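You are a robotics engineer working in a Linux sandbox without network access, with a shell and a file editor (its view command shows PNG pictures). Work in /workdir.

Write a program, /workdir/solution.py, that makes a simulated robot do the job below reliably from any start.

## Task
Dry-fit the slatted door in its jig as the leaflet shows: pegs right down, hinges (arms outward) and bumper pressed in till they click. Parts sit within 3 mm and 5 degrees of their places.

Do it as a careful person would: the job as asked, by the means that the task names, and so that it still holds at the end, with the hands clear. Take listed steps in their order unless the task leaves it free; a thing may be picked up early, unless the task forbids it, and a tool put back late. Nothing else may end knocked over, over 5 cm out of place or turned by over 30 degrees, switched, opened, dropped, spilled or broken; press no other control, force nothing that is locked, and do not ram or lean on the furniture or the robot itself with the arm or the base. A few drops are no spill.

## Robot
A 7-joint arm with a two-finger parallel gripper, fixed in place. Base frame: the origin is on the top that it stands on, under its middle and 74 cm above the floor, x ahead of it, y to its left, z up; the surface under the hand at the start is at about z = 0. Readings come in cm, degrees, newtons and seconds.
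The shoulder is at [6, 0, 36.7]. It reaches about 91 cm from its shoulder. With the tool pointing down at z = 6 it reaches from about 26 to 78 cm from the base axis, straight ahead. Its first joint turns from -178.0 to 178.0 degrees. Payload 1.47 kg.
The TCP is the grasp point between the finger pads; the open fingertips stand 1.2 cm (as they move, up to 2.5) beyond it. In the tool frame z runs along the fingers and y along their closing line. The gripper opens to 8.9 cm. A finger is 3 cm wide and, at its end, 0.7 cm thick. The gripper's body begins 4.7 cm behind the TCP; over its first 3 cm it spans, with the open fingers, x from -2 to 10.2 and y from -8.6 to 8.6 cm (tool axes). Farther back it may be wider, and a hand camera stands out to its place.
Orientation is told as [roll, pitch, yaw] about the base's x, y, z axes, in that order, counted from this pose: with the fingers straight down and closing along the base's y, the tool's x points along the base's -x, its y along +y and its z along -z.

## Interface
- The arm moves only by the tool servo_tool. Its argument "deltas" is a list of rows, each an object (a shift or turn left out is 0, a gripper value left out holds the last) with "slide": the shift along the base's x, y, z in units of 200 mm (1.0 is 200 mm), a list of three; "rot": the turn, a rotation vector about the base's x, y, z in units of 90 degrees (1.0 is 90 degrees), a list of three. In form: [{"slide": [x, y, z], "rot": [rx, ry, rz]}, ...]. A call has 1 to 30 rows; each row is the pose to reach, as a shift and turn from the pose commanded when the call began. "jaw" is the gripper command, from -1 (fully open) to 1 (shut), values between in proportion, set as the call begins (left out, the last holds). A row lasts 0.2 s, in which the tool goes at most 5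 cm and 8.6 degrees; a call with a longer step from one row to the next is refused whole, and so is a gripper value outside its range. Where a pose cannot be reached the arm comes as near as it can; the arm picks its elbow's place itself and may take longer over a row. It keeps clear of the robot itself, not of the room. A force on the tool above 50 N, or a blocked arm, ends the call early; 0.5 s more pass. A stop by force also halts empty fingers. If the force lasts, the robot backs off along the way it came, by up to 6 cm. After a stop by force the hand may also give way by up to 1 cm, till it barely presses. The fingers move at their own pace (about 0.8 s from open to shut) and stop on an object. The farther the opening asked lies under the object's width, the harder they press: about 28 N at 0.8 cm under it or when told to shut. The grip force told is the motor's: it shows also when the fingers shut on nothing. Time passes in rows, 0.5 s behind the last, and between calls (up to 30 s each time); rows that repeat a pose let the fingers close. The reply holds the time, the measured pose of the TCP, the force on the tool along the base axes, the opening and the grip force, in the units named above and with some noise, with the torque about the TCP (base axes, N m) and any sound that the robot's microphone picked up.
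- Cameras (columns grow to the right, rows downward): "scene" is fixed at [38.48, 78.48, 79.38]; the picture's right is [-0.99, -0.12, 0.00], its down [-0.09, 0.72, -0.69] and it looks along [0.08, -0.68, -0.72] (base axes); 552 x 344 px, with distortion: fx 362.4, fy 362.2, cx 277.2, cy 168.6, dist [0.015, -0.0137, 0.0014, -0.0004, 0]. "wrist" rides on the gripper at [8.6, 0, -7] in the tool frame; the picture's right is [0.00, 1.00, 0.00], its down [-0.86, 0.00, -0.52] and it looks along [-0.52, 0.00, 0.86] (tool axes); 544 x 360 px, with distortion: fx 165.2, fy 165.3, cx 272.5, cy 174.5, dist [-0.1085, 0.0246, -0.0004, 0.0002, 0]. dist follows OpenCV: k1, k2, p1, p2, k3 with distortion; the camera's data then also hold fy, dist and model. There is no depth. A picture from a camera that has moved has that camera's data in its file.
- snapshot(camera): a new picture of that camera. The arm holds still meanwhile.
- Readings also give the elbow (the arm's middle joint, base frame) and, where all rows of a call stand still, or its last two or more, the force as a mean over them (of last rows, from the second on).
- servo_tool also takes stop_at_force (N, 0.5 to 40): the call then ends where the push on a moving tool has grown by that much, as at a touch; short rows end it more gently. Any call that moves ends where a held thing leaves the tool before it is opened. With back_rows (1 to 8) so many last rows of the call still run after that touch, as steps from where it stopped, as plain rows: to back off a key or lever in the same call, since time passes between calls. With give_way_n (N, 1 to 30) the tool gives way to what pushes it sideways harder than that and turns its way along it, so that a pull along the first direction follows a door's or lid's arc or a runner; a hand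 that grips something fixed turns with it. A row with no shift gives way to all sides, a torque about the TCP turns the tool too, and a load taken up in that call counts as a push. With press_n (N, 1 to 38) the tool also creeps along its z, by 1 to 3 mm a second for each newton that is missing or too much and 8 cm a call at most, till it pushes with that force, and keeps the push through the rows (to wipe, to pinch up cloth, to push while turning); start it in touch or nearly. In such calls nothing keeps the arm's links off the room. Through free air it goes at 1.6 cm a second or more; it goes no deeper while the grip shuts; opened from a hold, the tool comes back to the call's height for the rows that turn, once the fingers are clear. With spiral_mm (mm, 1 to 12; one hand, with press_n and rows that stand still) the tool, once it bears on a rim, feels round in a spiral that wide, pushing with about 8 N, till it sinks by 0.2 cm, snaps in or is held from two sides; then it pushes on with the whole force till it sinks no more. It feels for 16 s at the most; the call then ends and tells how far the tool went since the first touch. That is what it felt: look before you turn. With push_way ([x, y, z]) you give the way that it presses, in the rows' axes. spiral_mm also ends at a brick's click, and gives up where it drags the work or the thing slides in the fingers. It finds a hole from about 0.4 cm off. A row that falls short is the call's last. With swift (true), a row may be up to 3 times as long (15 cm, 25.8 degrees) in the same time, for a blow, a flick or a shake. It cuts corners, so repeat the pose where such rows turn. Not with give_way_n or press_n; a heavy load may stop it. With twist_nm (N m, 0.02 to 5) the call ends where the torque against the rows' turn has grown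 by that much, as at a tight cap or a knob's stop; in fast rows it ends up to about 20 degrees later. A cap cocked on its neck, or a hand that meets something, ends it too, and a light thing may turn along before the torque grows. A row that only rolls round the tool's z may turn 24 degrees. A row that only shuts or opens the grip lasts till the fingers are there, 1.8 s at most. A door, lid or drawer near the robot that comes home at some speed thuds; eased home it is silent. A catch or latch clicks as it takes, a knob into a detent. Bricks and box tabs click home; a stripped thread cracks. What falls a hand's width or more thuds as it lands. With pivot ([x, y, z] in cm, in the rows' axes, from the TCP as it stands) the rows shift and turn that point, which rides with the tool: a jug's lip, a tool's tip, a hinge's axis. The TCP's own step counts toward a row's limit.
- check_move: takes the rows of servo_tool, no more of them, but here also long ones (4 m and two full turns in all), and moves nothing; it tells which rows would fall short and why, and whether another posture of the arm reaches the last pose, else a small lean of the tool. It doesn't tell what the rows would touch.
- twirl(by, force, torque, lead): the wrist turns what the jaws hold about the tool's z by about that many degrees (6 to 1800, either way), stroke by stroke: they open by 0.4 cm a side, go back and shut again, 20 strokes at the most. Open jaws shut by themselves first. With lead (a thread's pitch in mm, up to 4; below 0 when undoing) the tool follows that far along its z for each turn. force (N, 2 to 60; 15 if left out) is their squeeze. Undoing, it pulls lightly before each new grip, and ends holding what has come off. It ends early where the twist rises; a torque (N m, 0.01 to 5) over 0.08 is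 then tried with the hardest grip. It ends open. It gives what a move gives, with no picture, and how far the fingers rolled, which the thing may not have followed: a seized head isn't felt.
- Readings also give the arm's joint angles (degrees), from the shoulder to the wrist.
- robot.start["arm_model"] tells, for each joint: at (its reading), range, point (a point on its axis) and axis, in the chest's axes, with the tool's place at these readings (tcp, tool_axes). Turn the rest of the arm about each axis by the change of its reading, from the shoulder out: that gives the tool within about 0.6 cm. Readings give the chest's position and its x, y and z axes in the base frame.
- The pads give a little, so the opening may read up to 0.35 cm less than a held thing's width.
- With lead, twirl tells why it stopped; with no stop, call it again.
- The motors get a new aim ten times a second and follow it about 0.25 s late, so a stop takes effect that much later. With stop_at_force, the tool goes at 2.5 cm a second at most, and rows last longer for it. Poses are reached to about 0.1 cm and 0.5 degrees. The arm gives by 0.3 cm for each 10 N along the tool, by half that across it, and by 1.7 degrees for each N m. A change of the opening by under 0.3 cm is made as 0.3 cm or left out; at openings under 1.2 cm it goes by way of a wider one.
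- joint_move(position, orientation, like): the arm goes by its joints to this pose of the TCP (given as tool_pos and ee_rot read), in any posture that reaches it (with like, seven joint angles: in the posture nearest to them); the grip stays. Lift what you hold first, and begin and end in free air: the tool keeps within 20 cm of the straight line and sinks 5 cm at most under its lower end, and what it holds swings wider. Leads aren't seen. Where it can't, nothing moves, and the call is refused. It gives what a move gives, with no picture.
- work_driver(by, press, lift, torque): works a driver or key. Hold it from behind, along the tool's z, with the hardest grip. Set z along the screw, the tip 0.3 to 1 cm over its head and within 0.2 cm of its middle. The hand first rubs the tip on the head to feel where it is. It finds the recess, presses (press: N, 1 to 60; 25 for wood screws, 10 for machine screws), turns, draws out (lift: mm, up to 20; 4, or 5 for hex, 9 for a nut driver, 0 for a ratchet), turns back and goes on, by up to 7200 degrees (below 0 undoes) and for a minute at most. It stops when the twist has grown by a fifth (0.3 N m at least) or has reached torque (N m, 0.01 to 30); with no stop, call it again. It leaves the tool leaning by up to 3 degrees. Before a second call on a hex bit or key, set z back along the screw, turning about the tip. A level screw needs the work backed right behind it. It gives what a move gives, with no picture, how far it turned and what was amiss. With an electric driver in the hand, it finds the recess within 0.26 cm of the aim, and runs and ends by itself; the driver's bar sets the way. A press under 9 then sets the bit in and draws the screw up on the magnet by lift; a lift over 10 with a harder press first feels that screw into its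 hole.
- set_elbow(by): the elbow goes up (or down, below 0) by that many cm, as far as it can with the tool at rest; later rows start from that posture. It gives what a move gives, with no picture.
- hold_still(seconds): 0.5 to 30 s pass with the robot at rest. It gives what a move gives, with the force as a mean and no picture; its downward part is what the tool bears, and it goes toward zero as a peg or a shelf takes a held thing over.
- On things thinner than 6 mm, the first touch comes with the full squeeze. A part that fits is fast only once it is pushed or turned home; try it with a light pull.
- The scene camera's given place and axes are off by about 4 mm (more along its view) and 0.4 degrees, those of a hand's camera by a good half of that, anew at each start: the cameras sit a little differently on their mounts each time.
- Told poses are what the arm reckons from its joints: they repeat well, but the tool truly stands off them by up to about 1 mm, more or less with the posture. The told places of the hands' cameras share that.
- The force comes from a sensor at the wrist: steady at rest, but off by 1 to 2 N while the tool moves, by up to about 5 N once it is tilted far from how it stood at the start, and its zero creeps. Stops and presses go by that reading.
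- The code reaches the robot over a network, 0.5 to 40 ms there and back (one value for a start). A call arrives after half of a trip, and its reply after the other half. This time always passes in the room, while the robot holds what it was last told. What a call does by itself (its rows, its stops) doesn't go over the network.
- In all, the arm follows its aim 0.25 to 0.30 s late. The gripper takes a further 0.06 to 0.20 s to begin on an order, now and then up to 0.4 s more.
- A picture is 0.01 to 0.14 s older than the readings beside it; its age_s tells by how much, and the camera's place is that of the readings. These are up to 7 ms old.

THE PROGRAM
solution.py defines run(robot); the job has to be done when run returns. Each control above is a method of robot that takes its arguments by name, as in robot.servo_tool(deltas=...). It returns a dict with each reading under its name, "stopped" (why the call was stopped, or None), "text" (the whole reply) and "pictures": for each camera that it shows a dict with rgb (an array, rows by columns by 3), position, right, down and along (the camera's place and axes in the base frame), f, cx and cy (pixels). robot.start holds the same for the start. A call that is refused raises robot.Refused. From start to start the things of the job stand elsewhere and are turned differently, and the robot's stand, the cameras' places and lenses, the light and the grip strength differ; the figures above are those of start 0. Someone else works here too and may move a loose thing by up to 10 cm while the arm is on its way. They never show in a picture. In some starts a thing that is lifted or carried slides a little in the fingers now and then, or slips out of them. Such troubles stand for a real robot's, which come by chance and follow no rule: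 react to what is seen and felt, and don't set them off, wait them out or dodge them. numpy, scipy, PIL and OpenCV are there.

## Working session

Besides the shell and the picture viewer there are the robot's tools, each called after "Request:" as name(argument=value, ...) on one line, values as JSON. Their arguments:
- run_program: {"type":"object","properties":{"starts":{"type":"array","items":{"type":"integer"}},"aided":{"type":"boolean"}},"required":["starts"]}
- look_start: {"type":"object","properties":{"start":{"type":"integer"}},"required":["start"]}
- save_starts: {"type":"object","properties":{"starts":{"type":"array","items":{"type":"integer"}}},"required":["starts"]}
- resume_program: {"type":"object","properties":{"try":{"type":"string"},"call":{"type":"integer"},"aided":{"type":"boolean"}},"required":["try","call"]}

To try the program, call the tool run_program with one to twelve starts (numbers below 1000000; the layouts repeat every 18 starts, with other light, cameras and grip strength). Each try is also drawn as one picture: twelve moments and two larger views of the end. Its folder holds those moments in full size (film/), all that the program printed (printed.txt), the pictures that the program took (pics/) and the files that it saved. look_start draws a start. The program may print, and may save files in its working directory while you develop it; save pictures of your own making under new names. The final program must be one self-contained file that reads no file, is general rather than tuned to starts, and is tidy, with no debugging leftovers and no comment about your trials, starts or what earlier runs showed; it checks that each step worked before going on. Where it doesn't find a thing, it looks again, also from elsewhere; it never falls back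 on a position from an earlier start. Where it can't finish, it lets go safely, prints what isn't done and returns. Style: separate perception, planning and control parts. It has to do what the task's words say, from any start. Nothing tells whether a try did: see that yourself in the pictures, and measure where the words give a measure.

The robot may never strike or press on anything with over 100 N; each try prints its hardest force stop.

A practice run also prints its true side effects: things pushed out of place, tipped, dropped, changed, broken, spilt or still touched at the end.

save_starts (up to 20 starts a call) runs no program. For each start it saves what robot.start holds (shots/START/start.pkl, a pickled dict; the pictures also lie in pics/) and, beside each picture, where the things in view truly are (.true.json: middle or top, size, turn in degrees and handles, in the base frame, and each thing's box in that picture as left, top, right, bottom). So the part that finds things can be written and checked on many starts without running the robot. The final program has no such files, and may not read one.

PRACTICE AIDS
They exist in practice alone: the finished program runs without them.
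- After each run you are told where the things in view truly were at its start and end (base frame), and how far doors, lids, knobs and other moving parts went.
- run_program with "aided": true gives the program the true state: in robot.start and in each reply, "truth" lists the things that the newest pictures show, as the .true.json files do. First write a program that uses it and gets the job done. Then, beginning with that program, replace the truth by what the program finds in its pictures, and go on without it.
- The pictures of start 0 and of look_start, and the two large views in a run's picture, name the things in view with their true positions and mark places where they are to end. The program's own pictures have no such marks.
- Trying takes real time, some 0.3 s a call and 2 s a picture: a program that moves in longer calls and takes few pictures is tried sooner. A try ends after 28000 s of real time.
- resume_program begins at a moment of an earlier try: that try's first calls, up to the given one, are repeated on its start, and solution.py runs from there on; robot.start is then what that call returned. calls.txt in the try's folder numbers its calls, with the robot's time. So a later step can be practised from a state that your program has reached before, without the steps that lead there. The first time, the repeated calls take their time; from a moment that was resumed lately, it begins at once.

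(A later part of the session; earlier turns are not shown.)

```bash
cd /workdir && cat src/50_plan.py src/60_arm.py
```

```text
class Move:
    """A planned pick and place: the part taken as standing at stance, and set down at target."""

    def __init__(self, part, grasp, stance, target, cost):
        self.part, self.grasp, self.stance, self.target, self.cost = part, grasp, stance, target, cost


class Planner:
    """Chooses where to look from, how to take a part, and which way to go."""

    def __init__(self, kinematics, bench):
        self.kinematics, self.bench = kinematics, bench

    def posture(self, tool):
        """The joints for a pose of the tool, if it is within reach and the arm keeps off everything."""
        joints = self.kinematics.posture(tool)
        if joints is None or self.bench.jig is None:
            return joints
        places = self.kinematics.chain(joints)[1][2:6]
        links = np.concatenate([np.linspace(a, b, 6) for a, b in zip(places, places[1:])])
        return joints if self.bench.room(links, self.bench.bodies).min() > 7 else None

    def lookout(self, point, height, now, earlier=()):
        """A pose of the tool that shows the point from about that high, unlike the earlier views."""
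        options = []
        for facing, ahead, aside in itertools.product(range(0, 360, 30), (-0.1, 0.15, 0.45), either_way(0, 0.45, 0.9)):
            spun = turn(Z, heading(self.bench.jig.pose[:3, 0]) + facing)
            ray = apply(spun, (ahead, aside, -1))
            cost = 3 * (ahead - 0.15) ** 2 + aside ** 2 + 0.25 * (1 + spun[:3, 0] @ now[:3, 0])
            for view in earlier:
                cost += 1.2 * np.exp(-(np.linalg.norm(unit(ray) - unit(point - view.eye)) / 0.4) ** 2)
                cost += 0.4 * max(0, -spun[:3, 0] @ view.tool[:3, 0]) ** 2
            for more in (0, 3, 7):
                tool = shift(*(point - (height + more) * ray)) @ spun @ FINGERS_DOWN @ shift(*-WRIST_CAMERA)
                options.append((cost + 0.15 * more, tool))
        hand = hand_points(FULLY_OPEN)
        for _, tool in sorted(options, key=lambda option: option[0]):
            if self.bench.room(apply(tool, hand)).min() > 1.5 and self.posture(tool) is not None:
                return tool
        return None

    def _ascent(self, end, height):
        """Poses from an end of a path up to a height. Near the robot they first lead away from its stand."""
        rise, out = max(0, height - end[2, 3]), self.kinematics.outward(end[:3, 3])
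        aside = min(rise, 3) * (np.linalg.norm(out) < 30)
        clear = shift(*(aside * (unit(out) + Z))) @ end
        return [clear, raised(clear, rise - aside)]

    def path(self, joints, start, goal, goal_joints, opening, part=None):
        """Poses from start to goal: up, across as low as is safe, and down. part is in the hand."""
        points = hand_points(opening)
        if part:
            points = np.r_[points, apply(inverse(start) @ part.pose, part.shape.cloud)]
        lowest = min(start[2, 3], goal[2, 3])
        margin, floor = (1.0, 6.2 if self.bench.missing(HINGES) else 4.5) if part else (1.5, 9.5)
        for height in lowest + np.array([0, 1, 2, 3, 4.5, 6, 8, 11, 15, 20]):
            up, down = self._ascent(start, height), self._ascent(goal, height)[::-1]
            across = self.kinematics.route(joints, up[-1], down[0], goal_joints)
            swept = np.concatenate([apply(pose, points) for pose in [up[-1], *across]])
            if swept[:, 2].min() > floor and self.bench.room(swept, [part]).min() > margin:
                break
        return [*up, *across, down[1], goal]

    def _tightness(self, tool, grasp, part, at, least=0.08):
        """What it costs to come in or go out with the open hand around the part; None where there is no room."""
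        fingers = finger_points(round(grasp.opening, 1))
        body = apply(tool, np.r_[HAND_BODY, fingers[fingers[:, 2] < -1.5]])
        if body[:, 2].min() < 0.5 or not self.kinematics.spans(tool):
            return None
        near = np.r_[finger_points(round(grasp.width, 1)), fingers, fingers - 1.5 * Z, fingers - 3.5 * Z]
        room = self.bench.room(apply(tool, near[near[:, 2] > -4]), [part]).min()
        if room < least:
            return None
        far = min(self.bench.room(body, [part]).min(), Body(part.shape, at).distance(body).min())
        joints = self.posture(tool) if far > 0.5 else None
        if joints is None or self.posture(backed(tool, 5)) is None:
            return None
        return 2 * max(0, 0.3 - room) + 0.5 * max(0, 1.2 - far) + 0.03 * max(0, 15 - self.kinematics.slack(joints))

    def stances(self, part):
        """The poses that the part may be taken to stand at, with their costs."""
        if not part.shape.is_round:
            return [(part.pose, 0)]
        axis = part.pose[:3, 2]
        if lean(axis) < 25 or lean(axis) > 155:
            axis = axis * np.sign(axis[2]) if len(part.shape.twins) > 1 else axis
            upright = frame(self.bench.jig.pose[:3, 0], axis, part.place)
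            return [(upright @ turn(Z, spin), 0) for spin in (0, 90, 45, 135)]
        return [(frame(-Z, axis, part.place) @ twin @ turn(Z, roll), abs(roll) / 20)
                for twin in part.shape.twins for roll in either_way(0, 18, 36)]

    def move(self, part, grasps, targets, most_tilt=80):
        """The cheapest way to bring the part to one of the targets (pose, cost), or None."""
        best, tried = None, 0
        ways = [(grasp.cost + cost, grasp, stance) for grasp in grasps for stance, cost in self.stances(part)
                if lean(-(stance @ grasp.entry)[:3, 2]) < 70]
        downward = np.array([target[2, :3] for target, _ in targets])
        for least, grasp, stance in sorted(ways, key=lambda way: way[0]):
            if tried > 24 or best and (least > best.cost or tried > 8):
                break
            tool, fitting = stance @ grasp.entry, -downward @ grasp.held[2, :3] > np.cos(np.radians(most_tilt))
            taking = self._tightness(tool, grasp, part, stance) if fitting.any() else None
            if taking is None:
                continue
            ends = [(cost + self._strain(target @ inverse(grasp.held), tool), target)
                    for target, cost in itertools.compress(targets, fitting)]
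            for cost, target in sorted(ends, key=lambda end: end[0])[:12]:
                leaving = self._tightness(target @ inverse(grasp.held), grasp, part, target)
                if leaving is not None:
                    tried += 1
                    cost += least + taking + leaving
                    if not best or cost < best.cost:
                        best = Move(part, grasp, stance, target, cost)
                    break
        return best

    def _strain(self, tool, before):
        """What a pose of the tool costs: fingers that point back at the robot, and turning on the way."""
        out = unit(self.kinematics.outward(tool[:3, 3]))
        return 0.5 * (np.linalg.norm(tool[:2, 2]) - tool[:3, 2] @ out) + gap(tool, before)[1] / 600

    def into_seat(self, part, seat):
        pose = seat.pose(self.bench.jig)
        if part.shape.is_round:
            targets = [(pose @ turn(Z, spin), 0.2 * (spin % 90 > 0)) for spin in range(0, 360, 45)]
        else:
            targets = [(pose @ twin, 0) for twin in part.shape.twins if twin[2, 2] > 0]
        return self.move(part, FROM_ABOVE[part.kind], targets)

    def prod(self, spot, now, part):
        """The tool's pose for pressing the shut fingertips straight down on a spot of the part."""
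        for pitch, spin in itertools.product((0, 10, 20), (0, 90, -90, 180, 45, -45, 135, -135)):
            tool = tool_pose(spot, heading(np.cross(Z, now[:3, 1])) + 180 + spin) @ shift(z=-finger_reach(0))
            out = self.kinematics.outward(spot)
            tool = shift(*spot) @ turn(np.cross(Z, out), pitch) @ shift(*-spot) @ tool
            if self.bench.room(apply(tool, hand_points(0)), [part]).min() > 0.3 and self.posture(tool) is not None:
                return tool
        return None

    def free_spots(self, part):
        """A few open places on the boards, well apart; those handiest for the arm come first."""
        spots, chosen = [], []
        disc = patch(-1, 1, -1, 1, 0, 0.25) * (part.shape.radius + 2.5)
        for board in self.bench.boards:
            for spot in apply(board.pose, patch(-7, 7, -9, 9, 1.2, 3.5)):
                if self.bench.room(spot + disc + Z, [part]).min() > 0.9:
                    handy = abs(np.linalg.norm(self.kinematics.outward(spot)) - 48)
                    spots.append((handy + 0.2 * np.linalg.norm(spot - part.place), spot))
        for _, spot in sorted(spots, key=lambda entry: entry[0]):
            if all(np.linalg.norm(spot - other) > 10 for other in chosen):
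                chosen.append(spot)
        return chosen[:3]

    def stand_up(self, part):
        """A move that stands a lying part on its foot in an open place."""
        targets = [(shift(*spot) @ turn(Z, spin) @ part.kind.rests[0], 0.1 * rank)
                   for rank, spot in enumerate(self.free_spots(part)) for spin in range(0, 360, 30)]
        return self.move(part, FROM_THE_SIDE[part.kind], targets, 66)

    def lay_out(self, part):
        """A move that lays a part in an open place, turned so that it can be stood up from there."""
        lies, rolls = part.pose, (np.eye(4), HALF_TURN) if part.shape.is_round else (np.eye(4),)
        beds = [shift(*spot) @ turn(Z, heading(self.kinematics.outward(spot)) + off) @ bed
                for spot in self.free_spots(part) for off in (90, -90, 45, -45, 135, -135) for bed in part.kind.beds]
        targets = [(bed @ roll, 0.01 * rank) for rank, bed in enumerate(beds) for roll in rolls]
        for _ in range(10):
            move = targets and self.move(part, FROM_THE_SIDE[part.kind], targets, 42)
            if not move:
                break
            part.pose = move.target
            sequel, part.pose = self.stand_up(part), lies
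            if sequel:
                return move
            targets = [entry for entry in targets if part.shape.apart(entry[0], move.target) > 0.1]
        return None

    def drag(self, part):
        """The tool's pose for pressing the shut fingertips on a far part, and the way to draw it nearer."""
        top = part.shape.high[2] * Z
        long = np.eye(3)[np.argmax(part.shape.high)]
        for pitch, along in itertools.product((0, 15, 25, 32, 40, 48), (0, 2.5, -2.5, 5, -5)):
            spot = apply(part.pose, top + along * long)
            out = self.kinematics.outward(spot)
            tool = tool_pose(spot, heading(-out), -pitch) @ shift(1.5 * (pitch > 0), 0, -finger_reach(0))
            way = -unit(out) * np.clip(np.linalg.norm(out) - 66, 5, 16)
            if self.posture(tool) is not None and self.posture(backed(tool, 3)) is not None:
                cloud = apply(part.pose, part.shape.cloud)
                others = [other for other in self.bench.parts if other is not part] + [self.bench.jig]
                for share in (1, 0.75, 0.5, 0.3):
                    swept = np.concatenate([cloud + step * way for step in np.linspace(0.2, share, 5)])
                    if all(other.distance(swept).min() > 0.7 for other in others):
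                        return tool, share * way
        return None


# ======================================================================================
# Control: the arm and the gripper
# ======================================================================================

class Setback(Exception):
    """A step did not work out; the job looks afresh and tries again."""


class Arm:
    """Moves the tool. pose is where it is read to be, aim is where it was last told to be."""

    def __init__(self, robot):
        self.robot, self.kinematics = robot, Kinematics(robot.start)
        self.mounts = {"wrist": Mount(), "scene": Mount()}
        self.sounds = []
        self._read(robot.start)
        self.aim, self.rest = self.pose, self.force
        self.camera, self.pictures = np.eye(4), 0

    def _read(self, reply):
        self.reply, self.stopped = reply, reply["stopped"]
        self.pose = shift(*reply["tool_pos"])
        self.pose[:3, :3] = Rotation.from_euler("xyz", reply["ee_rot"], degrees=True).as_matrix()
        self.pose = self.pose @ FINGERS_DOWN
        self.joints, self.opening, self.elbow = np.array(reply["joint angles"]), reply["grip_width"], reply["elbow"][2]
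        self.force = np.array(reply.get("mean force", reply["contact_force"]))
        self.sounds += re.findall(r"snap|click|pop|thud", " ".join(re.findall(r"heard.*", reply["text"])))

    def view(self, camera="wrist"):
        """A new picture. The hand is in free air meanwhile, so the force then counts as none."""
        picture, self.rest = self.robot.snapshot(camera=camera)["pictures"][camera], self.force
        if camera != "wrist":
            return View(picture, self.mounts[camera])
        self.pictures += 1
        self.camera = moved(self.camera, difference(inverse(self.pose) @ camera_pose(picture), self.camera) / self.pictures)
        self.pose = camera_pose(picture) @ inverse(self.camera)
        return View(picture, self.mounts[camera], self.pose, self.opening)

    def _rows(self, poses):
        steps = [difference(pose, self.aim) for pose in poses]
        return [{"slide": (step[:3] / 20).tolist(), "rot": (step[3:] / (np.pi / 2)).tolist()} for step in steps]

    def _servo(self, poses, **options):
        """Runs up to 30 rows, and keeps track of the aim that the robot holds. Returns whether they all ran."""
        start = self.aim
        self._read(self.robot.servo_tool(deltas=self._rows(poses), **options))
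        self.aim, load = poses[-1], np.linalg.norm(self.force - self.rest)
        trace(options, len(poses), self)  #dev
        ran = not self.stopped and gap(self.pose, self.aim)[0] < 1.6 + 0.05 * load
        if not ran:
            way = unit(poses[-1][:3, 3] - start[:3, 3])
            self.aim = shift(*(way * (way @ (self.pose[:3, 3] - self.aim[:3, 3])))) @ self.aim
        off, askew = gap(self.pose, self.aim)
        if (not ran or load < 3) and (off > 0.3 or askew > 1.2):
            self.aim = self.pose
        elif ran and load < 3:
            step = difference(self.pose, self.aim)
            self.aim = moved(self.aim, 0.6 * np.r_[step[:3] * (off > 0.13), step[3:] * (askew > 0.7)])
        return ran

    def follow(self, waypoints, pace=3.5, **options):
        """Goes through the poses at up to pace cm a row. Returns whether it got to the last."""
        poses, last = [], self.aim
        for waypoint in waypoints:
            distance, angle = gap(waypoint, last)
            count, step = int(np.ceil(max(distance / pace, angle / 8) - 1e-6)), difference(waypoint, last)
            poses += [moved(last, step * k / count) for k in range(1, count + 1)]
            last = waypoint
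        return all(self._servo(poses[k:k + 30], **options) for k in range(0, len(poses), 30))

    def line(self, goal, pace=3.5, **options):
        return self.follow([goal], pace, **options)

    def feel(self, goal, force=4.0, pace=0.1):
        """Goes slowly toward the goal. Returns whether it touched something on the way."""
        return not self.line(goal, pace, stop_at_force=force)

    def trim(self, goal):
        """Takes up what the tool stands off the goal, if that is more than the joints' play."""
        if gap(self.pose, goal)[0] > 0.1:
            self._servo([shift(*0.6 * (goal - self.pose)[:3, 3]) @ self.aim])

    def grip(self, opening):
        self._servo([self.aim], jaw=float(np.clip(1 - 2 * opening / FULLY_OPEN, -1, 1)))

    def press(self, force, rows=5, **options):
        """Pushes straight down with a force. The aim creeps meanwhile, so it is taken up afresh."""
        start = self.pose
        self._servo([self.aim] * rows, press_n=force, push_way=[0, 0, -1], **options)
        self.aim = self.pose
        return start[2, 3] - self.pose[2, 3]

    def push(self, most):
        """Pushes down harder step by step, till it hears something or reaches the force, and eases off.
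        The arm yields outward under the load, so the aim is led inward to keep the push straight.
        Returns the height at which it ended."""
        start, rest, heard = self.aim, self.force, len(self.sounds)
        inward = -unit(self.kinematics.outward(self.pose[:3, 3]))
        for _ in range(30):
            force = self.force - rest
            if force[2] > most or len(self.sounds) > heard:
                break
            down = np.clip(0.04 * (most + 1 - force[2]), 0.05, 0.25)
            if not self._servo([shift(*(down * (0.5 * inward - Z) + 0.015 * force * (1, 1, 0))) @ self.aim]):
                break
            log('    push', (self.pose - start)[:3, 3].round(2), (self.force - rest).round(1), self.reply['torque'], self.sounds[heard:])  #dev
        height = self.pose[2, 3]
        self.line(shift(*(self.pose - start)[:3, 3]) @ start, 0.6)
        return height

    def raise_elbow(self):
        try:
            self._read(self.robot.set_elbow(by=25))
        except self.robot.Refused:
            pass

    def wait(self, seconds=0.5):
        self._read(self.robot.hold_still(seconds=seconds))

    def repose(self, goal, joints):
        """Goes to the goal by the joints, ending in the given posture. Returns whether it did."""
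        angles = Rotation.from_matrix((goal @ FINGERS_DOWN)[:3, :3]).as_euler("xyz", degrees=True)
        try:
            self._read(self.robot.joint_move(position=goal[:3, 3].tolist(), orientation=angles.tolist(),
                                             like=joints.tolist()))
        except self.robot.Refused:
            return False
        arrived = not self.stopped and gap(self.pose, goal)[0] < 0.5
        self.aim = goal if arrived else self.pose
        return arrived
```

```bash
cd /workdir && cat src/65_scout.py src/70_job.py
```

```text
# ======================================================================================
# Control: going about and looking
# ======================================================================================

# Places in the jig's frame to look at, and from how high, for each side of the bench.
STATIONS = {FRAME_SIDE: [(-24, 3, 22), (-28, -3, 22), (-40, 3, 22), (-42, -3, 22)],
            SLAT_SIDE: [(28, 6, 20), (32, 4, 20), (22, -10, 16), (22, -14, 16), (36, -14, 16), (36, -10, 16)],
            JIG_TOP: [(0, 8, 20), (0, -10, 20), (0, -2, 22)]}


class Scout:
    """Takes the hand about, and keeps the bench up to date with what its camera shows."""

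    def __init__(self, arm, bench, planner):
        self.arm, self.bench, self.planner = arm, bench, planner

    def travel(self, goal, part=None):
        """Takes the tool to the goal, clear of everything; part is in the hand."""
        arm, joints = self.arm, self.planner.kinematics.posture(goal)
        if joints is None:
            raise Setback("a pose is out of reach")
        for _ in range(3):
            path = self.planner.path(arm.joints, arm.aim, goal, joints, arm.opening, part)
            held = part and inverse(arm.aim) @ part.pose
            arrived = arm.follow(path, 2.5 if part else 3.5)
            if part:
                if arm.opening < 0.3 or "leaves" in str(arm.stopped):
                    raise Setback(f"the {part.kind.name} slipped out")
                part.pose = arm.pose @ held
            elbow = self.planner.kinematics.chain(joints)[1][3, 2]
            if arrived and arm.elbow < elbow - 5:
                arm.raise_elbow()
                log('elbow', arm.joints.round(), joints.round(), arm.elbow, elbow)  #dev
            if arrived and (part or arm.elbow > elbow - 15 and np.abs(arm.joints - joints)[4:].max() < 90):
                return
            log('travel trouble', arrived, arm.stopped, arm.joints.round(), joints.round())  #dev
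            self._untangle()
        raise Setback("the arm did not get there")

    def _untangle(self):
        """Brings the arm into its usual posture, high over the jig."""
        arm = self.arm
        arm.line(raised(arm.aim, max(0, 24 - arm.aim[2, 3])))
        place = self.bench.at(0, -6, 32)
        inward = heading(-self.planner.kinematics.outward(place))
        goal = tool_pose(place, inward)
        arm.repose(goal, self.planner.kinematics.posture(goal))

    def view(self):
        view = self.arm.view()
        register(view, self.bench.landmarks, self.bench.bodies)
        return view

    def look(self, point, height, earlier=(), take=None):
        """A new view of a point, unlike the earlier ones, in a list; empty if there is no way to it."""
        tool = self.planner.lookout(point, height, self.arm.aim, earlier)
        if tool is None:
            return []
        if self.arm.opening < 8:
            self.arm.grip(FULLY_OPEN)
        self.travel(tool)
        return [(take or self.view)()]

    def tour(self, side, take=None):
        views = []
        for x, y, height in STATIONS[side]:
            views += self.look(self.bench.at(x, y, 2), height, views[-1:], take)
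        return views

    def find_jig(self):
        """Finds the jig in the scene camera's picture; if the arm is in the way, it moves aside."""
        arm = self.arm
        arm.line(raised(arm.aim, max(0, 36 - arm.aim[2, 3])))
        for swing in (0, 35, -70):
            arm.line(turn(Z, swing) @ arm.aim)
            view = arm.view("scene")
            jig = find_fixture(JIG, [view], np.eye(4), (-20, 85, -75, 75), np.arange(0, 360, 4), 0.8)
            if jig and support(jig, [view]) > 0.35 and colour_match(jig, [view]) > 0.4:
                self.bench.jig = jig
                return
        raise Setback("the jig is not to be seen")

    def survey(self):
        """Finds the jig, the boards and the parts, and how the hand's camera sits and tints."""
        bench, mount, views, sightings = self.bench, self.arm.mounts["wrist"], [], []
        self.find_jig()
        self._untangle()
        for _ in range(3):
            views += self.look(bench.at(0, 0, 2), 22, views, self.arm.view)
        for view in views:
            jig = find_fixture(JIG, [view], bench.jig.pose, (-6, 6, -6, 6), np.arange(-4, 5))
            if jig and support(jig, [view]) > 0.45:
                sightings.append((view, bench.jig, measure_edges(view, jig, [], 2)))
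        if len(sightings) < 2:
            raise Setback("the jig is not where it seemed")
        calibrate(mount, [bench.jig], sightings, (60, 30, 10, 5, 3, 1, 1))
        pad = apply(bench.jig.pose, patch(-6, 6, -10, 10, 2.6))
        mount.grey = np.median(np.concatenate([tint(colours_at(view, pad[view.sees(pad)])) for view in views]), axis=0)
        bench.boards, toured = [], {}
        for side, shape, x in ((SLAT_SIDE, SLAT_BOARD, 30), (FRAME_SIDE, FRAME_BOARD, -32)):
            toured[side] = self.tour(side, self.arm.view)
            board = find_fixture(shape, toured[side], bench.jig.pose, (x - 8, x + 8, -8, 8), np.arange(-12, 13, 2))
            bench.boards += [board] if board else []
            views += toured[side]
        for reach in (4, 2):
            sightings = [(view, body, measure_edges(view, body, bench.bodies, reach))
                         for view in views for body in bench.landmarks]
            calibrate(mount, bench.landmarks, sightings, (2, 1, 0.7))
        for view in views:
            register(view, bench.landmarks, bench.bodies)
        for kind in KINDS:
            self._take_stock(kind, toured[kind.home], kind.home)
        report(self)  #dev

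    def _take_stock(self, kind, views, limits):
        """Adds the missing parts of a kind that the views show plainly; returns the doubtful sightings."""
        bench = self.bench
        bench.adopt(bench.in_sockets(kind, views), views)
        if not bench.missing(kind):
            return []
        found = bench.candidates(kind, views, limits, 5 + bench.missing(kind))
        log('stock', kind.name, brief(bench, found))  #dev
        sure = bench.adopt([part for part in found if not kind.is_small or part.middle[2] > 0], views, 1.25 if kind.is_small else 1)
        return [part for part in found if part not in sure and part.score > 0.4 * kind.trust]

    def inspect(self, kind, point, reach):
        """Looks closely around a point for a part of the kind; adds and returns it, or None."""
        bench, views = self.bench, []
        for _ in range(3 if kind.is_small else 2):
            views += self.look(point, 13 if kind.is_small else 20, views)
        if not views:
            return None
        found = [part for part in bench.in_sockets(kind, views) if np.linalg.norm(part.middle - point) < reach]
        found += bench.candidates(kind, views, bench.around(point, reach), 16 if kind.is_small else 6, close=True)
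        found.sort(key=lambda part: -part.score)
        log('inspect', kind.name, brief(bench, found[:6]))  #dev
        new = bench.adopt(found[:1], views)
        snap(kind.name, views, found[:1], bench)  #dev
        return new[0] if new else None

    def find_again(self, part, reach):
        """Forgets where the part was and looks for it around there. Returns it afresh, or None."""
        self.bench.parts.remove(part)
        return self.inspect(part.kind, part.middle, reach)

    def search(self, kind):
        """Goes over the whole bench, the kind's own side first, till it has found one more of the kind."""
        for side in sorted(STATIONS, key=lambda side: (side != kind.home, side != JIG_TOP)):
            missing = self.bench.missing(kind)
            doubtful = self._take_stock(kind, self.tour(side), side)
            if self.bench.missing(kind) < missing:
                return
            for part in doubtful[:4]:
                if self.inspect(kind, part.middle, 3 + 0.3 * kind.shape.radius):
                    return
        raise Setback(f"no {kind.name} is to be seen")


# ======================================================================================
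# Control: handling the parts
# ======================================================================================

class Hand:
    """Picks parts up, sets them down, and fits them into their seats."""

    def __init__(self, arm, bench, planner, scout):
        self.arm, self.bench, self.planner, self.scout = arm, bench, planner, scout
        self.part = self.grasp = self.held = None
        self.drift, self.heard = np.eye(4), 0

    def _reckoned(self, tool):
        """The pose to tell the arm so that the tool truly gets there."""
        return inverse(self.drift) @ tool

    def pick(self, move):
        """Takes the part after a last look at it."""
        arm, part, grasp = self.arm, move.part, move.grasp
        part.pose = move.stance
        self.scout.travel(backed(part.pose @ grasp.entry, 5))
        arm.grip(grasp.opening + 1.5 * part.kind.is_small)
        view = self.scout.view()
        shown = self.bench.refit(part, [view])
        log('last look', part.kind.name, '%.2f' % part.score, 'moved %.2f %.1f' % gap(part.pose, move.stance))  #dev
        snap('last', [view], [part], self.bench)  #dev
        if not shown or part.shape.apart(part.pose, move.stance) > 0.6:
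            raise Astray(part)
        self.drift = view.drift
        entry = self._reckoned(part.pose @ grasp.entry)
        if part.kind.is_small:
            arm.grip(grasp.opening)
        if arm.feel(entry, 7, 0.3):
            arm.line(backed(arm.aim, 4))
            raise Astray(part)
        arm.trim(entry)
        arm.grip(0)
        log('gripped %.2f of %.2f' % (arm.opening, grasp.width), arm.force, 'off %.2f %.2f' % gap(arm.pose, entry))  #dev
        if not -0.45 < arm.opening - grasp.width < 0.3 + 0.5 * (grasp.opening - grasp.width) * (not part.is_level):
            arm.grip(grasp.opening)
            arm.line(backed(arm.aim, 5))
            raise Astray(part)
        self.part, self.grasp, self.heard = part, grasp, len(arm.sounds)
        self.held = shift(*(inverse(arm.pose) @ entry)[:3, 3] * (1, 0, 1)) @ grasp.held
        part.pose = self.drift @ arm.pose @ self.held
        arm.line(raised(arm.aim, part.kind.entry + 0.7), 0.6)
        self._still_holding()

    def _still_holding(self):
        self.part.pose = self.drift @ self.arm.pose @ self.held
        if self.arm.opening < self.grasp.width - 0.6:
            raise Setback(f"the {self.part.kind.name} slipped out")

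    def measure(self):
        """Looks how the part sits in the fingers, and where the hand truly is."""
        part, view = self.part, self.scout.view()
        self.drift = view.drift
        tool = self.drift @ self.arm.pose
        axes = block_diag(tool[:3, :3], tool[:3, :3])
        belief = axes @ np.diag(1 / np.array([0.08, 0.05, 0.05, *np.radians([0.4, 1.0, 0.4])]) ** 2) @ axes.T
        part.pose = tool @ self.held
        fit(part, [view], belief, (6, 3, 2), self.bench.bodies)
        part.score = support(part, [view], self.bench.bodies)
        log('in hand %.2f' % part.score, ps(inverse(tool) @ part.pose @ inverse(self.held)), 'drift %.2f %.2f' % gap(tool, self.arm.pose))  #dev
        snap('held', [view], [part], self.bench)  #dev
        self.held = inverse(tool) @ part.pose

    def carry(self, target, height):
        """Brings the part to that height over the target."""
        self.part.pose = self.arm.aim @ self.held
        self.scout.travel(raised(target @ inverse(self.held), height), self.part)
        self._still_holding()

    def let_go(self):
        arm, part = self.arm, self.part
        part.pose = self.drift @ arm.pose @ self.held
        arm.grip(self.grasp.opening)
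        self.part = None
        arm.line(backed(arm.aim, 2), 0.5)
        arm.line(backed(arm.aim, 3))

    def lower(self, target, force=5):
        """Lowers the part onto the target. Returns how far above it the part has touched."""
        arm, goal = self.arm, self._reckoned(target @ inverse(self.held))
        height = arm.pose[2, 3] - goal[2, 3]
        arm.line(raised(goal, height - 0.3), 0.5)
        arm.trim(raised(goal, height - 0.3))
        touched = arm.feel(raised(arm.aim, -height - 0.2), force, 0.12)
        self._still_holding()
        log('  lowered', touched, ps(inverse(arm.pose) @ goal), arm.force, arm.reply['torque'])  #dev
        return arm.pose[2, 3] - goal[2, 3]

    def place(self, target, entry=0.0):
        """Brings the part to the target, feeling for the way in from the height entry, and lets go of it.
        Returns whether it did; if the part does not go in, it stays in the hand."""
        arm, play = self.arm, 0.4 if self.part.kind.is_small else 0.25
        self.carry(target, entry + 0.9)
        for width in (2.5, 4, 6):
            self.measure()
            above = self.lower(target, 8 if entry else 4)
            if entry and play < above < entry + 1.2:
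                above -= arm.press(10, spiral_mm=width)
                log('  spiral %.2f' % above, arm.force, arm.stopped)  #dev
            if above < play or not entry:
                self.let_go()
                return True
            arm.line(raised(arm.aim, max(entry + 0.9 - above, 0.8)), 0.5)
        return False

    def press_in(self, part, pose):
        """Pushes on the part's top with the shut fingertips: a peg right down, the others till they click.
        Returns whether it is home."""
        arm = self.arm
        top = apply(pose, (-0.1 * (part.kind is HINGES), 0, part.shape.high[2]))
        tool = self.planner.prod(top, arm.aim, part)
        if tool is None:
            raise Setback(f"the {part.kind.name} cannot be pressed")
        tool = self._reckoned(tool)
        if gap(arm.aim, tool)[0] > 8 or gap(arm.aim, tool)[1] > 20:
            self.scout.travel(raised(tool, 3))
        arm.grip(0)
        arm.line(raised(tool, max(part.place[2] - pose[2, 3], 0) + 0.9))
        touched = arm.feel(raised(tool, -0.5), 4, 0.15)
        height = arm.pose[2, 3] - tool[2, 3]
        log('  top at %.2f' % height, touched)  #dev
        if touched and (part.kind is PEGS or height < 0.6):
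            height = arm.push(10 if part.kind is PEGS else 46) - tool[2, 3]
        arm.line(raised(arm.aim, 3))
        if not touched or height > 0.6:
            raise Astray(part)
        return height < 0.3 if part.kind is PEGS else arm.sounds[self.heard:][-1:] in (["snap"], ["click"])

    def draw_nearer(self, part):
        """Draws a part that lies out of reach toward the robot, under the shut fingertips."""
        arm, plan = self.arm, self.planner.drag(part)
        if not plan:
            raise Setback(f"the {part.kind.name} cannot be reached")
        tool, way = plan
        self.scout.travel(backed(tool, 5))
        arm.grip(0)
        arm.line(raised(tool, 1))
        if arm.feel(raised(tool, -0.7), 4, 0.1):
            start = arm.pose
            arm.line(shift(*way) @ arm.aim, 0.8, press_n=6, push_way=[0, 0, -1])
            log('dragged', ps(arm.pose), ps(start), arm.force, arm.stopped)  #dev
            arm.aim = arm.pose
            part.pose = shift(*(arm.pose - start)[:2, 3]) @ part.pose
        arm.line(raised(arm.aim, 4))


class Astray(Setback):
    """A part is not as it was last seen."""

    def __init__(self, part):
        super().__init__(f"the {part.kind.name} is not as it was seen")
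        self.part = part


# ======================================================================================
# The job
# ======================================================================================

class Job:
    def __init__(self, robot):
        self.arm, self.bench = Arm(robot), Bench()
        self.planner = Planner(self.arm.kinematics, self.bench)
        self.scout = Scout(self.arm, self.bench, self.planner)
        self.hand = Hand(self.arm, self.bench, self.planner, self.scout)

    def sees_home(self, part, seat):
        """Looks at the part, from a second side if need be. Returns whether it sits in the seat."""
        bench, views = self.bench, [self.scout.view()]
        for _ in range(2):
            part.is_level = False
            shown = bench.refit(part, views, spread(0.3, 0.15, 1.5, 2))
            if shown:
                bench.level(part, views)
            snap('check', views, [part], self.bench)  #dev
            log('  home?', part.kind.name, '%.2f' % part.score, part.is_level, ps(inverse(seat.pose(bench.jig)) @ part.pose), '%.2f' % part.shape.apart(part.pose, seat.pose(bench.jig)))  #dev
            if shown and seat.holds(part, bench.jig) and (part.is_level or part.kind.is_small) or len(views) > 1:
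                break
            views += self.scout.look(part.middle, 14, views)
        if not shown:
            raise Astray(part)
        return seat.holds(part, bench.jig)

    def finish(self, part, seat):
        """Makes sure that a part in its seat is home, and books it there."""
        if part.shape.is_round or self.sees_home(part, seat):
            if not part.kind.is_small or self.hand.press_in(part, seat.pose(self.bench.jig)):
                seat.book(part, self.bench.jig)
                log('DONE', self.bench.seats.index(seat), part.kind.name, self.arm.reply['time'])  #dev
                snap('done', [], [], self.bench)  #dev

    def fit(self, move, seat):
        """Takes a part to its seat. If it does not go in, it is put back, and the seat is looked at."""
        hand, kind = self.hand, seat.kind
        log('MOVE', kind.name, '%.2f' % move.cost, ps(inverse(self.bench.jig.pose) @ move.stance @ move.grasp.entry))  #dev
        hand.pick(move)
        if hand.place(move.target, kind.entry):
            move.part.pose = move.target
            return self.finish(move.part, seat)
        hand.place(move.stance)
        if self.bench.missing(kind):
            self.scout.inspect(kind, move.target[:3, 3], 3)
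        raise Astray(move.part)

    def make_handy(self, part, seat):
        """Brings a part that cannot be taken to its seat as it lies into a better position."""
        hand, planner = self.hand, self.planner
        if not part.kind.is_small:
            hand.draw_nearer(part)
            self.scout.find_again(part, 12)
            return
        part = self.scout.find_again(part, 3)
        if not part or planner.into_seat(part, seat):
            return
        move = planner.stand_up(part) or planner.lay_out(part)
        if not move:
            raise Setback(f"there is no way to take the {part.kind.name}")
        log('TURN', part.kind.name, '%.2f' % move.cost, ps(inverse(self.bench.jig.pose) @ move.stance @ move.grasp.entry), ps(inverse(self.bench.jig.pose) @ move.target @ inverse(move.grasp.held)))  #dev
        hand.pick(move)
        hand.place(move.target)
        self.scout.find_again(part, 4)

    def advance(self, seat):
        """Does the next thing that filling the seat takes."""
        bench = self.bench
        if not bench.loose(seat.kind):
            self.scout.search(seat.kind)
        goal = seat.pose(bench.jig)[:3, 3]
        parts = sorted(bench.loose(seat.kind), key=lambda part: np.linalg.norm(part.place - goal))
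        if seat.holds(parts[0], bench.jig):
            return self.finish(parts[0], seat)
        for part in parts:
            move = self.planner.into_seat(part, seat)
            if move:
                return self.fit(move, seat)
        self.make_handy(parts[0], seat)

    def recover(self, setback):
        """Lets go of what is held, and looks for the part that went astray."""
        part = getattr(setback, "part", None) or self.hand.part
        if self.hand.part:
            self.hand.let_go()
        if part in self.bench.parts:
            self.scout.find_again(part, 12)

    def fill(self, seat):
        for _ in range(8):
            try:
                self.advance(seat)
            except Setback as setback:
                log('SETBACK', setback)  #dev
                self.recover(setback)
            if seat.part:
                return True
        return False

    def run(self):
        self.scout.survey()
        for seat in self.bench.seats:
            if self.bench.seats.index(seat) in SKIP: continue  #dev
            if not seat.part and not self.fill(seat):
                print(f"Not done: a {seat.kind.name} and what follows it.")
                break
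        self.arm.line(raised(self.arm.aim, 10))


def run(robot):
    Job(robot).run()
```

```bash
cd /workdir && cat src/20_view.py src/25_search.py
```

```text
# ======================================================================================
# Perception: pictures, and fitting shapes to their edges
# ======================================================================================

class Mount:
    """How a camera truly sits, relative to its told pose, and the tint in which it shows grey."""

    def __init__(self):
        self.pose, self.grey = np.eye(4), np.array([0.02, -0.06])


def camera_pose(picture):
    return frame(picture["right"], picture["along"], picture["position"])


def hand_shadow(opening):
    """A solid that covers the hand as its own camera sees it."""
    tip, half = finger_reach(opening), opening / 2
    boxes = [(-4, 3.9, -9, 9, -14, -5.4)]
    for side in (-1, 1):
        boxes += [(-1.65, 1.65, side * (half - 0.08), side * (half + 0.85), tip - 4.5, tip + 0.15),
                  (-1.2, 1.2, side * half, side * (half + 1.45), tip - 4.5, tip - 0.6),
                  (-2, 2, side * min(half - 0.1, 1.5), side * (half + 2.2), -9, tip - 4.6),
                  (-2, 2, side * (half - 0.1), side * (half + 2.2), -9, tip - 3.5),
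                  (-2, 2, side * half, side * 9, -9, tip - 4.6)]
    return Solid(boxes)


class View:
    """A picture with its camera. tool and opening are given for the camera on the hand.
    drift takes the poses that the arm reckoned for this picture to where they truly were."""

    def __init__(self, picture, mount, tool=None, opening=None):
        self.rgb, self.mount, self.tool, self.drift = picture["rgb"], mount, tool, np.eye(4)
        self.told = camera_pose(picture)
        self.focal = np.array([picture["f"], picture.get("fy", picture["f"])])
        self.centre = np.array([picture["cx"], picture["cy"]])
        self.lens = np.array(picture.get("dist", np.zeros(5)), float)
        self.smooth = cv2.GaussianBlur(self.rgb.astype(np.float32), (0, 0), 0.7)
        self.slopes = [cv2.Sobel(self.smooth, -1, i, 1 - i, scale=1 / 8) for i in (1, 0)]
        self.light = cv2.GaussianBlur(self.smooth.mean(2), (0, 0), 2.5) + 40
        self.shadow = None if tool is None else hand_shadow(opening)

    @property
    def hand(self):
        return self.shadow and Body(self.shadow, self.drift @ self.tool)

    @property
    def pose(self):
        return self.drift @ self.told @ self.mount.pose

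    @property
    def eye(self):
        return self.pose[:3, 3]

    def pixels_of_local(self, local):
        depth = np.maximum(local[..., 2], 1e-3)
        x, y = local[..., 0] / depth, local[..., 1] / depth
        k1, k2, p1, p2, k3 = self.lens
        r2 = np.minimum(x * x + y * y, 50)
        gain = 1 + r2 * (k1 + r2 * (k2 + r2 * k3))
        bent = np.stack([x * gain + 2 * p1 * x * y + p2 * (r2 + 2 * x * x),
                         y * gain + p1 * (r2 + 2 * y * y) + 2 * p2 * x * y], -1)
        return bent * self.focal + self.centre

    def pixels(self, points):
        return self.pixels_of_local(apply(inverse(self.pose), points))

    def inside(self, pixels, margin=4):
        return ((pixels > margin) & (pixels < np.array(self.rgb.shape[1::-1]) - 1 - margin)).all(-1)

    def clear(self, parts=(), fixtures=()):
        """The mask of the pixels that show neither the hand, nor the parts, nor the fixtures' edges."""
        mask = np.zeros(self.rgb.shape[:2], np.uint8)
        mask[2:-2, 2:-2] = 1
        clouds = [apply(self.hand.pose, box_points(box, 1.5)) for box in self.shadow.boxes] if self.hand else []
        for part in parts:
            points = apply(part.pose, part.shape.points + 0.1 * part.shape.out)
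            rank = np.argsort(part.shape.points[:, np.argmax(part.shape.high - part.shape.low)])
            clouds += [points[rank[int(a * len(rank)):int((a + 0.4) * len(rank))]] for a in (0, 0.2, 0.4, 0.6)]
        for cloud in clouds:
            local = apply(inverse(self.pose), cloud)
            pixels = self.pixels_of_local(local[local[:, 2] > 0.4 * np.linalg.norm(local, axis=1)])
            if len(pixels):
                cv2.fillConvexPoly(mask, cv2.convexHull(np.round(pixels).astype(np.int32)), 0)
        for fixture in fixtures:
            points, pixels, normals, _ = self.outline(fixture)
            length = 0.6 * fixture.shape.step * self.focal[0] / np.linalg.norm(points - self.eye, axis=1)
            runs = normals[:, ::-1] * (1, -1) * length[:, None]
            cv2.polylines(mask, np.round(np.stack([pixels - runs, pixels + runs], 1)).astype(np.int32), False, 0, 3)
        return mask

    def sees(self, points, others=()):
        """Whether the points are in the picture and behind neither the hand nor the others."""
        seen = self.inside(self.pixels(points))
        for body in ([self.hand] if self.hand else []) + list(others):
            if seen.any():
                seen[seen] = ~body.hides(points[seen], self.eye)
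        return seen

    def outline(self, body, others=()):
        """The body's visible edge points, their pixels, the edges' normals there and how telling they are."""
        points, along, out, telling = body.shape.edges(apply(inverse(body.pose), self.eye))
        axes = body.pose[:3, :3].T
        points, along, out = apply(body.pose, points), along @ axes, out @ axes
        seen = self.sees(points + 0.06 * out, [other for other in others if other is not body])
        points, along, telling = points[seen], along[seen], telling[seen]
        pixels = self.pixels(points)
        run = self.pixels(points + 0.01 * along) - pixels
        across = np.linalg.norm(run, axis=1) > 0.002 * self.focal[0] / np.linalg.norm(points - self.eye, axis=1)
        return points[across], pixels[across], unit(run[across, ::-1] * (1, -1)), telling[across]

    def contrast(self, pixels, normals, offsets):
        """The strength of edges across the normals, at these offsets from the pixels."""
        spots = (pixels[:, None] + offsets[:, None] * normals[:, None]).astype(np.float32)
        dx, dy = (cv2.remap(slope, spots, None, cv2.INTER_CUBIC) for slope in self.slopes)
        nx, ny = normals[:, 0, None, None], normals[:, 1, None, None]
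        power = ((dx * nx + dy * ny) ** 2 - (dx * ny - dy * nx) ** 2).mean(-1)
        return np.sqrt(np.maximum(power, 0)) / cv2.remap(self.light, pixels[:, None].astype(np.float32), None,
                                                         cv2.INTER_LINEAR, borderMode=cv2.BORDER_REPLICATE)

    def nearest_edges(self, pixels, normals, reach):
        """The offset to the likeliest edge along each normal, and how clear it is (0 to 1)."""
        offsets = np.arange(-reach - 1, reach + 1.01, 0.5)
        strength = self.contrast(pixels, normals, offsets)
        inner = strength[:, 2:-2]
        peaks = (inner >= strength[:, 1:-3]) & (inner > strength[:, 3:-1])
        clear = inner ** 2 / (inner ** 2 + 0.025 ** 2)
        best = (peaks * clear * np.sqrt(inner) * np.exp(-(offsets[2:-2] / reach) ** 2 * 1.5)).argmax(1)
        rows = np.arange(len(pixels))
        before, at, after = (strength[rows, best + k] for k in (0, 2, 4))
        fine = np.clip(0.5 * (before - after) / np.minimum(before - 2 * at + after, -1e-6), -0.5, 0.5)
        return offsets[best + 2] + fine, clear[rows, best] * peaks[rows, best]


def crowded(pixels, normals, span=3.5):
    """Marks edge points that have another edge running alongside, too close to tell apart."""
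    marks = np.zeros(len(pixels), bool)
    i, j = cKDTree(pixels).query_pairs(span + 1, output_type="ndarray").T
    across = np.abs(((pixels[i] - pixels[j]) * normals[i]).sum(1))
    close = (np.abs((normals[i] * normals[j]).sum(1)) > 0.97) & (across > 0.6) & (across < span)
    marks[i[close]] = marks[j[close]] = True
    return marks


def measure_edges(view, body, others, reach):
    """Pairs the body's edges with the picture's: points in the body's frame, normals, targets, weights."""
    points, pixels, normals, telling = view.outline(body, others)
    if len(points) < 3:
        return None
    offsets, weights = view.nearest_edges(pixels, normals, reach)
    weights = weights * np.where(crowded(pixels, normals), 0.15, 1.0) * (telling > 0)
    return apply(inverse(body.pose), points), normals, (pixels * normals).sum(1) + offsets, weights


def edge_errors(view, body, pairs):
    """The pairs' errors in pixels, with their derivatives by the body's and by the camera's steps."""
    points, normals, targets, _ = pairs
    points = apply(body.pose, points)
    local = apply(inverse(view.pose), points)
    at = (view.pixels_of_local(local + 1e-3 * np.r_[np.zeros((1, 3)), np.eye(3)][:, None]) * normals).sum(-1)
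    slope = (at[1:] - at[0]).T / 1e-3
    world = slope @ view.pose[:3, :3].T
    return targets - at[0], np.c_[world, np.cross(points - body.place, world)], -np.c_[slope, np.cross(local, slope)]


def spread(across, up, tilt, spin):
    """The stiffness of a belief in a pose, from its deviations in cm and degrees."""
    return np.diag(1 / np.array([across, across, up, *np.radians([tilt, tilt, spin])]) ** 2)


def least_squares(terms, scale, stiffness, offset):
    """One robust step. terms are (errors, derivatives, weights); offset is the way gone from the belief."""
    normal, pull = stiffness.copy(), -stiffness @ offset
    for errors, rows, weights in terms:
        weights = weights / (1 + (errors / scale) ** 2) ** 2 * min(1.0, 1 / scale) * 0.5
        normal += rows.T @ (rows * weights[:, None])
        pull += rows.T @ (errors * weights)
    return np.linalg.solve(normal, pull)


def fit(body, views, belief, reaches=(6, 3, 2), others=()):
    """Moves the body till its edges lie on those of the views."""
    start = body.pose
    for reach in reaches:
        found = [(view, measure_edges(view, body, others, reach)) for view in views]
        for scale in (0.6 * reach, 0.4 * reach, 0.3 * reach):
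            terms = [(*edge_errors(view, body, pairs)[:2], pairs[3]) for view, pairs in found if pairs]
            body.pose = moved(body.pose, least_squares(terms, scale, belief, difference(body.pose, start)))


def register(view, landmarks, others):
    """Sets the view's drift so that it shows the landmarks where they are known to be."""
    reckoned, offset = view.told @ view.mount.pose, np.zeros(6)
    for reach in (3, 2):
        found = [(body, measure_edges(view, body, others, reach)) for body in landmarks]
        for scale in (0.5 * reach, 0.3 * reach):
            terms = [(*edge_errors(view, body, pairs)[::2], pairs[3]) for body, pairs in found if pairs]
            offset += least_squares(terms, scale, spread(0.03, 0.03, 0.04, 0.04), offset)
            view.drift = reckoned @ twist(offset) @ inverse(reckoned)


def calibrate(mount, bodies, sightings, scales):
    """Moves the bodies and the mount to agree with the sightings: (view, body, pairs)."""
    starts = [body.pose for body in bodies] + [np.eye(4)]
    stiffness = block_diag(*[spread(2, 0.15, 0.15, 3)] * len(bodies), spread(0.3, 0.3, 0.3, 0.3))
    for scale in scales:
        terms = []
        for view, body, pairs in sightings:
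            if pairs:
                errors, by_body, by_mount = edge_errors(view, body, pairs)
                rows = np.zeros((len(errors), len(starts), 6))
                rows[:, bodies.index(body)], rows[:, -1] = by_body, by_mount
                terms.append((errors, rows.reshape(len(errors), -1), pairs[3]))
        offset = np.concatenate([difference(each.pose, start) for each, start in zip([*bodies, mount], starts)])
        *steps, mount_step = least_squares(terms, scale, stiffness, offset).reshape(-1, 6)
        for body, step in zip(bodies, steps):
            body.pose = moved(body.pose, step)
        mount.pose = mount.pose @ twist(mount_step)


def lengthwise(headings, weights):
    """Marks the edges that run about the commonest way."""
    commonest = np.degrees(np.angle(np.sum(weights * np.exp(2j * np.radians(headings))))) / 2
    return np.abs(wrap(2 * (headings - commonest))) < 60


def balanced(along, across):
    """One score from those of a shape's lengthwise and other edges: mere parallel lines get little."""
    return along ** 0.6 * across ** 0.4


def support(body, views, others=(), masks=None):
    """The share of the body's edges that the views bear out. Outside the masks an edge proves little."""
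    totals, counts = np.zeros(2), np.ones(2)
    for k, view in enumerate(views):
        _, pixels, normals, telling = view.outline(body, others)
        if len(pixels) >= 3:
            offsets, clear = view.nearest_edges(pixels, normals, 2)
            borne = clear * np.exp(-(offsets / 1.3) ** 2)
            if masks:
                columns, rows = np.round(pixels).astype(int).T
                borne = np.where(masks[k][rows, columns], borne, 0.5 * borne)
            along = lengthwise(heading(normals.T), telling)
            groups = np.array([along, ~along]) * telling
            totals, counts = totals + groups @ borne, counts + groups.sum(1)
    return balanced(*(totals / counts))


# ======================================================================================
# Perception: searching a stretch of the bench for a shape
# ======================================================================================

UPRIGHT = np.eye(4)
FLAT = spread(1.5, 0.02, 0.03, 4)

# Log ratios red/green and blue/green against neutral grey, and their tolerance.
COLOURS = {"grey": (-0.01, 0.0, 0.07), "fibre": (0.17, -0.24, 0.09), "red": (0.62, -0.07, 0.25),
           "oak": (0.17, -0.28, 0.11), "walnut": (0.27, -0.19, 0.1), "green": (-0.14, -0.09, 0.07),
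           "beech": (0.37, -0.52, 0.15), "steel": (0.04, -0.06, 0.11), "black": (0.01, -0.02, 0.15)}


def tint(rgb):
    return np.log((rgb[..., ::2] + 4) / (rgb[..., 1:2] + 4))


def likeness(view, rgb, colour):
    """How well these pixels match a colour, from 0 to 1."""
    *wanted, tolerance = COLOURS[colour]
    match = np.exp(-0.5 * ((tint(rgb) - view.mount.grey - wanted) ** 2).sum(-1) / tolerance ** 2)
    if colour == "black":
        match = match / (1 + (rgb.mean(-1) / 70) ** 6)
    return match


def colours_at(view, points):
    return cv2.remap(view.smooth, view.pixels(points)[None].astype(np.float32), None, cv2.INTER_LINEAR)[0]


def colour_match(body, views, others=()):
    """How well the body's faces show their colours in the views, from 0 to 1."""
    shares = []
    for colour, points in body.shape.paint:
        points, found = apply(body.pose, points), []
        for view in views:
            seen = view.sees(points, [other for other in others if other is not body])
            if seen.any():
                found.append(likeness(view, colours_at(view, points[seen]), colour))
        if found:
            shares.append(np.concatenate(found).mean())
    return float(np.mean(shares)) if shares else 0.0


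def bare_table(spots):
    return np.zeros(spots.shape[:-1])


class Chart:
    """What the views show of a level stretch of the bench besides the known things, as maps at any height."""

    def __init__(self, views, origin, limits, cell, margin, parts=(), fixtures=()):
        self.views, self.origin, self.cell = views, origin, cell
        self.masks = [view.clear(parts, fixtures) for view in views]
        self.border = int(margin / cell) + 2
        self.xs, self.ys = (np.arange(a - self.border * cell, b + self.border * cell, cell)
                            for a, b in np.reshape(limits, (2, 2)))
        self.layer = max(0.4, 1.5 * cell)
        self._flat, self._maps = {}, {}

    def _flattened(self, level):
        if level not in self._flat:
            grid = apply(self.origin, np.stack(np.broadcast_arrays(self.xs, self.ys[:, None], level * self.layer), -1))
            self._flat[level] = []
            for view, mask in zip(self.views, self.masks):
                pixels = view.pixels(grid).astype(np.float32)
                clear = cv2.remap(mask, pixels, None, cv2.INTER_NEAREST) > 0
                rates = [np.linalg.norm(np.gradient(pixels, axis=k), axis=-1) for k in (0, 1)]
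                rate = np.sqrt(rates[0] * rates[1]) + 1e-6
                if clear.any():
                    blur = max(0.1, 0.4 * float(np.percentile(rate[clear], 70)) - 0.4)
                    rgb = cv2.remap(cv2.GaussianBlur(view.smooth, (0, 0), blur), pixels, None, cv2.INTER_LINEAR,
                                    borderMode=cv2.BORDER_REPLICATE)
                    self._flat[level].append((view, rgb, np.minimum(rate, 1), clear * rate))
        return self._flat[level]

    def _blend(self, level, measure):
        """The views' mean, which counts for less where only one of them shows the place."""
        flat = self._flattened(level)
        weights = [weight for *_, weight in flat] + [np.full((len(self.ys), len(self.xs)), 1e-3)]
        total = np.sum(weights, axis=0) + 0.6 * np.max(weights, axis=0)
        return sum(measure(view, rgb, rate) * weight for view, rgb, rate, weight in flat) / total

    @staticmethod
    def _edge_field(view, rgb, rate):
        dx, dy = (cv2.Sobel(rgb, -1, i, 1 - i, scale=1 / 8) for i in (1, 0))
        light = cv2.GaussianBlur(rgb.mean(2), (0, 0), 2) + 40
        field = ((dx + 1j * dy) ** 2).mean(2) / (light * rate) ** 2
        return field / (np.abs(field) + 0.03 ** 2)

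    def map(self, level, what):
        """The map of a colour, or of edges that run in one of twelve directions."""
        if (level, what) not in self._maps:
            if what in COLOURS:
                values = self._blend(level, lambda view, rgb, rate: likeness(view, rgb, what))
            elif what == "edges":
                values = self._blend(level, self._edge_field)
            else:
                values = np.maximum(-(self.map(level, "edges") * np.exp(-2j * np.pi * what / 12)).real, 0)
            self._maps[level, what] = values.astype(np.complex64 if what == "edges" else np.float32)
        return self._maps[level, what]

    def _mean_at(self, points, kinds, window):
        """For each place in the window, the mean of the maps at these points around it."""
        left, top, width, height = window
        spots = np.round(points / (self.cell, self.cell, self.layer)).astype(int) + (left, top, 0)
        spots = {(*spot, kind) for spot, kind in zip(spots.tolist(), kinds)}
        total = np.zeros((height, width), np.float32)
        for i, j, level, kind in spots:
            total += self.map(level, kind)[j:j + height, i:i + width]
        return total / max(len(spots), 1)

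    def _floors(self, ground, slack):
        """The heights to lie on, each with its window and the places in it that are near that height."""
        inner = slice(self.border, -self.border)
        heights = ground(np.stack(np.meshgrid(self.xs[inner], self.ys[inner]), -1))
        for height in np.unique(heights):
            places = cv2.dilate((heights == height).astype(np.uint8), np.ones((2 * int(slack / self.cell) + 1,) * 2))
            left, top, across, down = cv2.boundingRect(places)
            yield height, (left + self.border, top + self.border, across, down), places[top:top + down, left:left + across]

    def search(self, shape, rests, spins, count, apart, ground=bare_table):
        """The best poses of the shape, lying on the ground in one of the rests, spun by one of the angles."""
        found = []
        for (height, window, places), rest in itertools.product(self._floors(ground, 0.3 * shape.radius), rests):
            points, along, _, telling = shape.edges(apply(inverse(rest), (0, 0, 1e3)))
            along = along @ rest[:3, :3].T
            chosen = np.flatnonzero((np.abs(along[:, 2]) < 0.8) & (telling > 0))[::max(1, len(points) // 200)]
            points, headings = points[chosen], heading(along[chosen].T)
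            group = lengthwise(headings, 1)
            for spin in spins[:1] if shape.is_round and rest[2, 2] > 0.9 else spins:
                pose = turn(Z, spin) @ raised(rest, height)
                ways = np.round((headings + spin) / 15).astype(int) % 12
                edges = [self._mean_at(apply(pose, points[some]), ways[some].tolist(), window) for some in (group, ~group)]
                colours = [self._mean_at(apply(pose, spots), itertools.repeat(colour), window)
                           for colour, spots in shape.paint]
                score = balanced(*edges) * (0.1 + np.mean(colours, axis=0)) * places
                peaks = np.argwhere((score == cv2.dilate(score, np.ones((7, 7), np.uint8))) & (score > 0.02))
                for j, i in peaks[np.argsort(-score[tuple(peaks.T)])[:count]]:
                    found.append((score[j, i], self.origin @ shift(self.xs[i + window[0]], self.ys[j + window[1]]) @ pose))
        best = []
        for score, pose in sorted(found, key=lambda entry: -entry[0])[:200 * count]:
            if len(best) < count and all(apart(pose, other) for _, other in best):
                best.append((score, pose))
        return best


def find_fixture(shape, views, origin, limits, spins, cell=0.25):
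    """The likeliest pose of a flat shape that stands on the table, as a body; None if there is no sign of it."""
    chart = Chart(views, origin, limits, cell, shape.radius)
    found = chart.search(shape, [UPRIGHT], spins, 4, lambda pose, other: shape.apart(pose, other) > 3 * cell)
    bodies = [Body(shape, pose) for _, pose in found]
    for body in bodies:
        fit(body, views, FLAT, (5, 3, 2))
    return max(bodies, key=lambda body: support(body, views) * colour_match(body, views), default=None)
```

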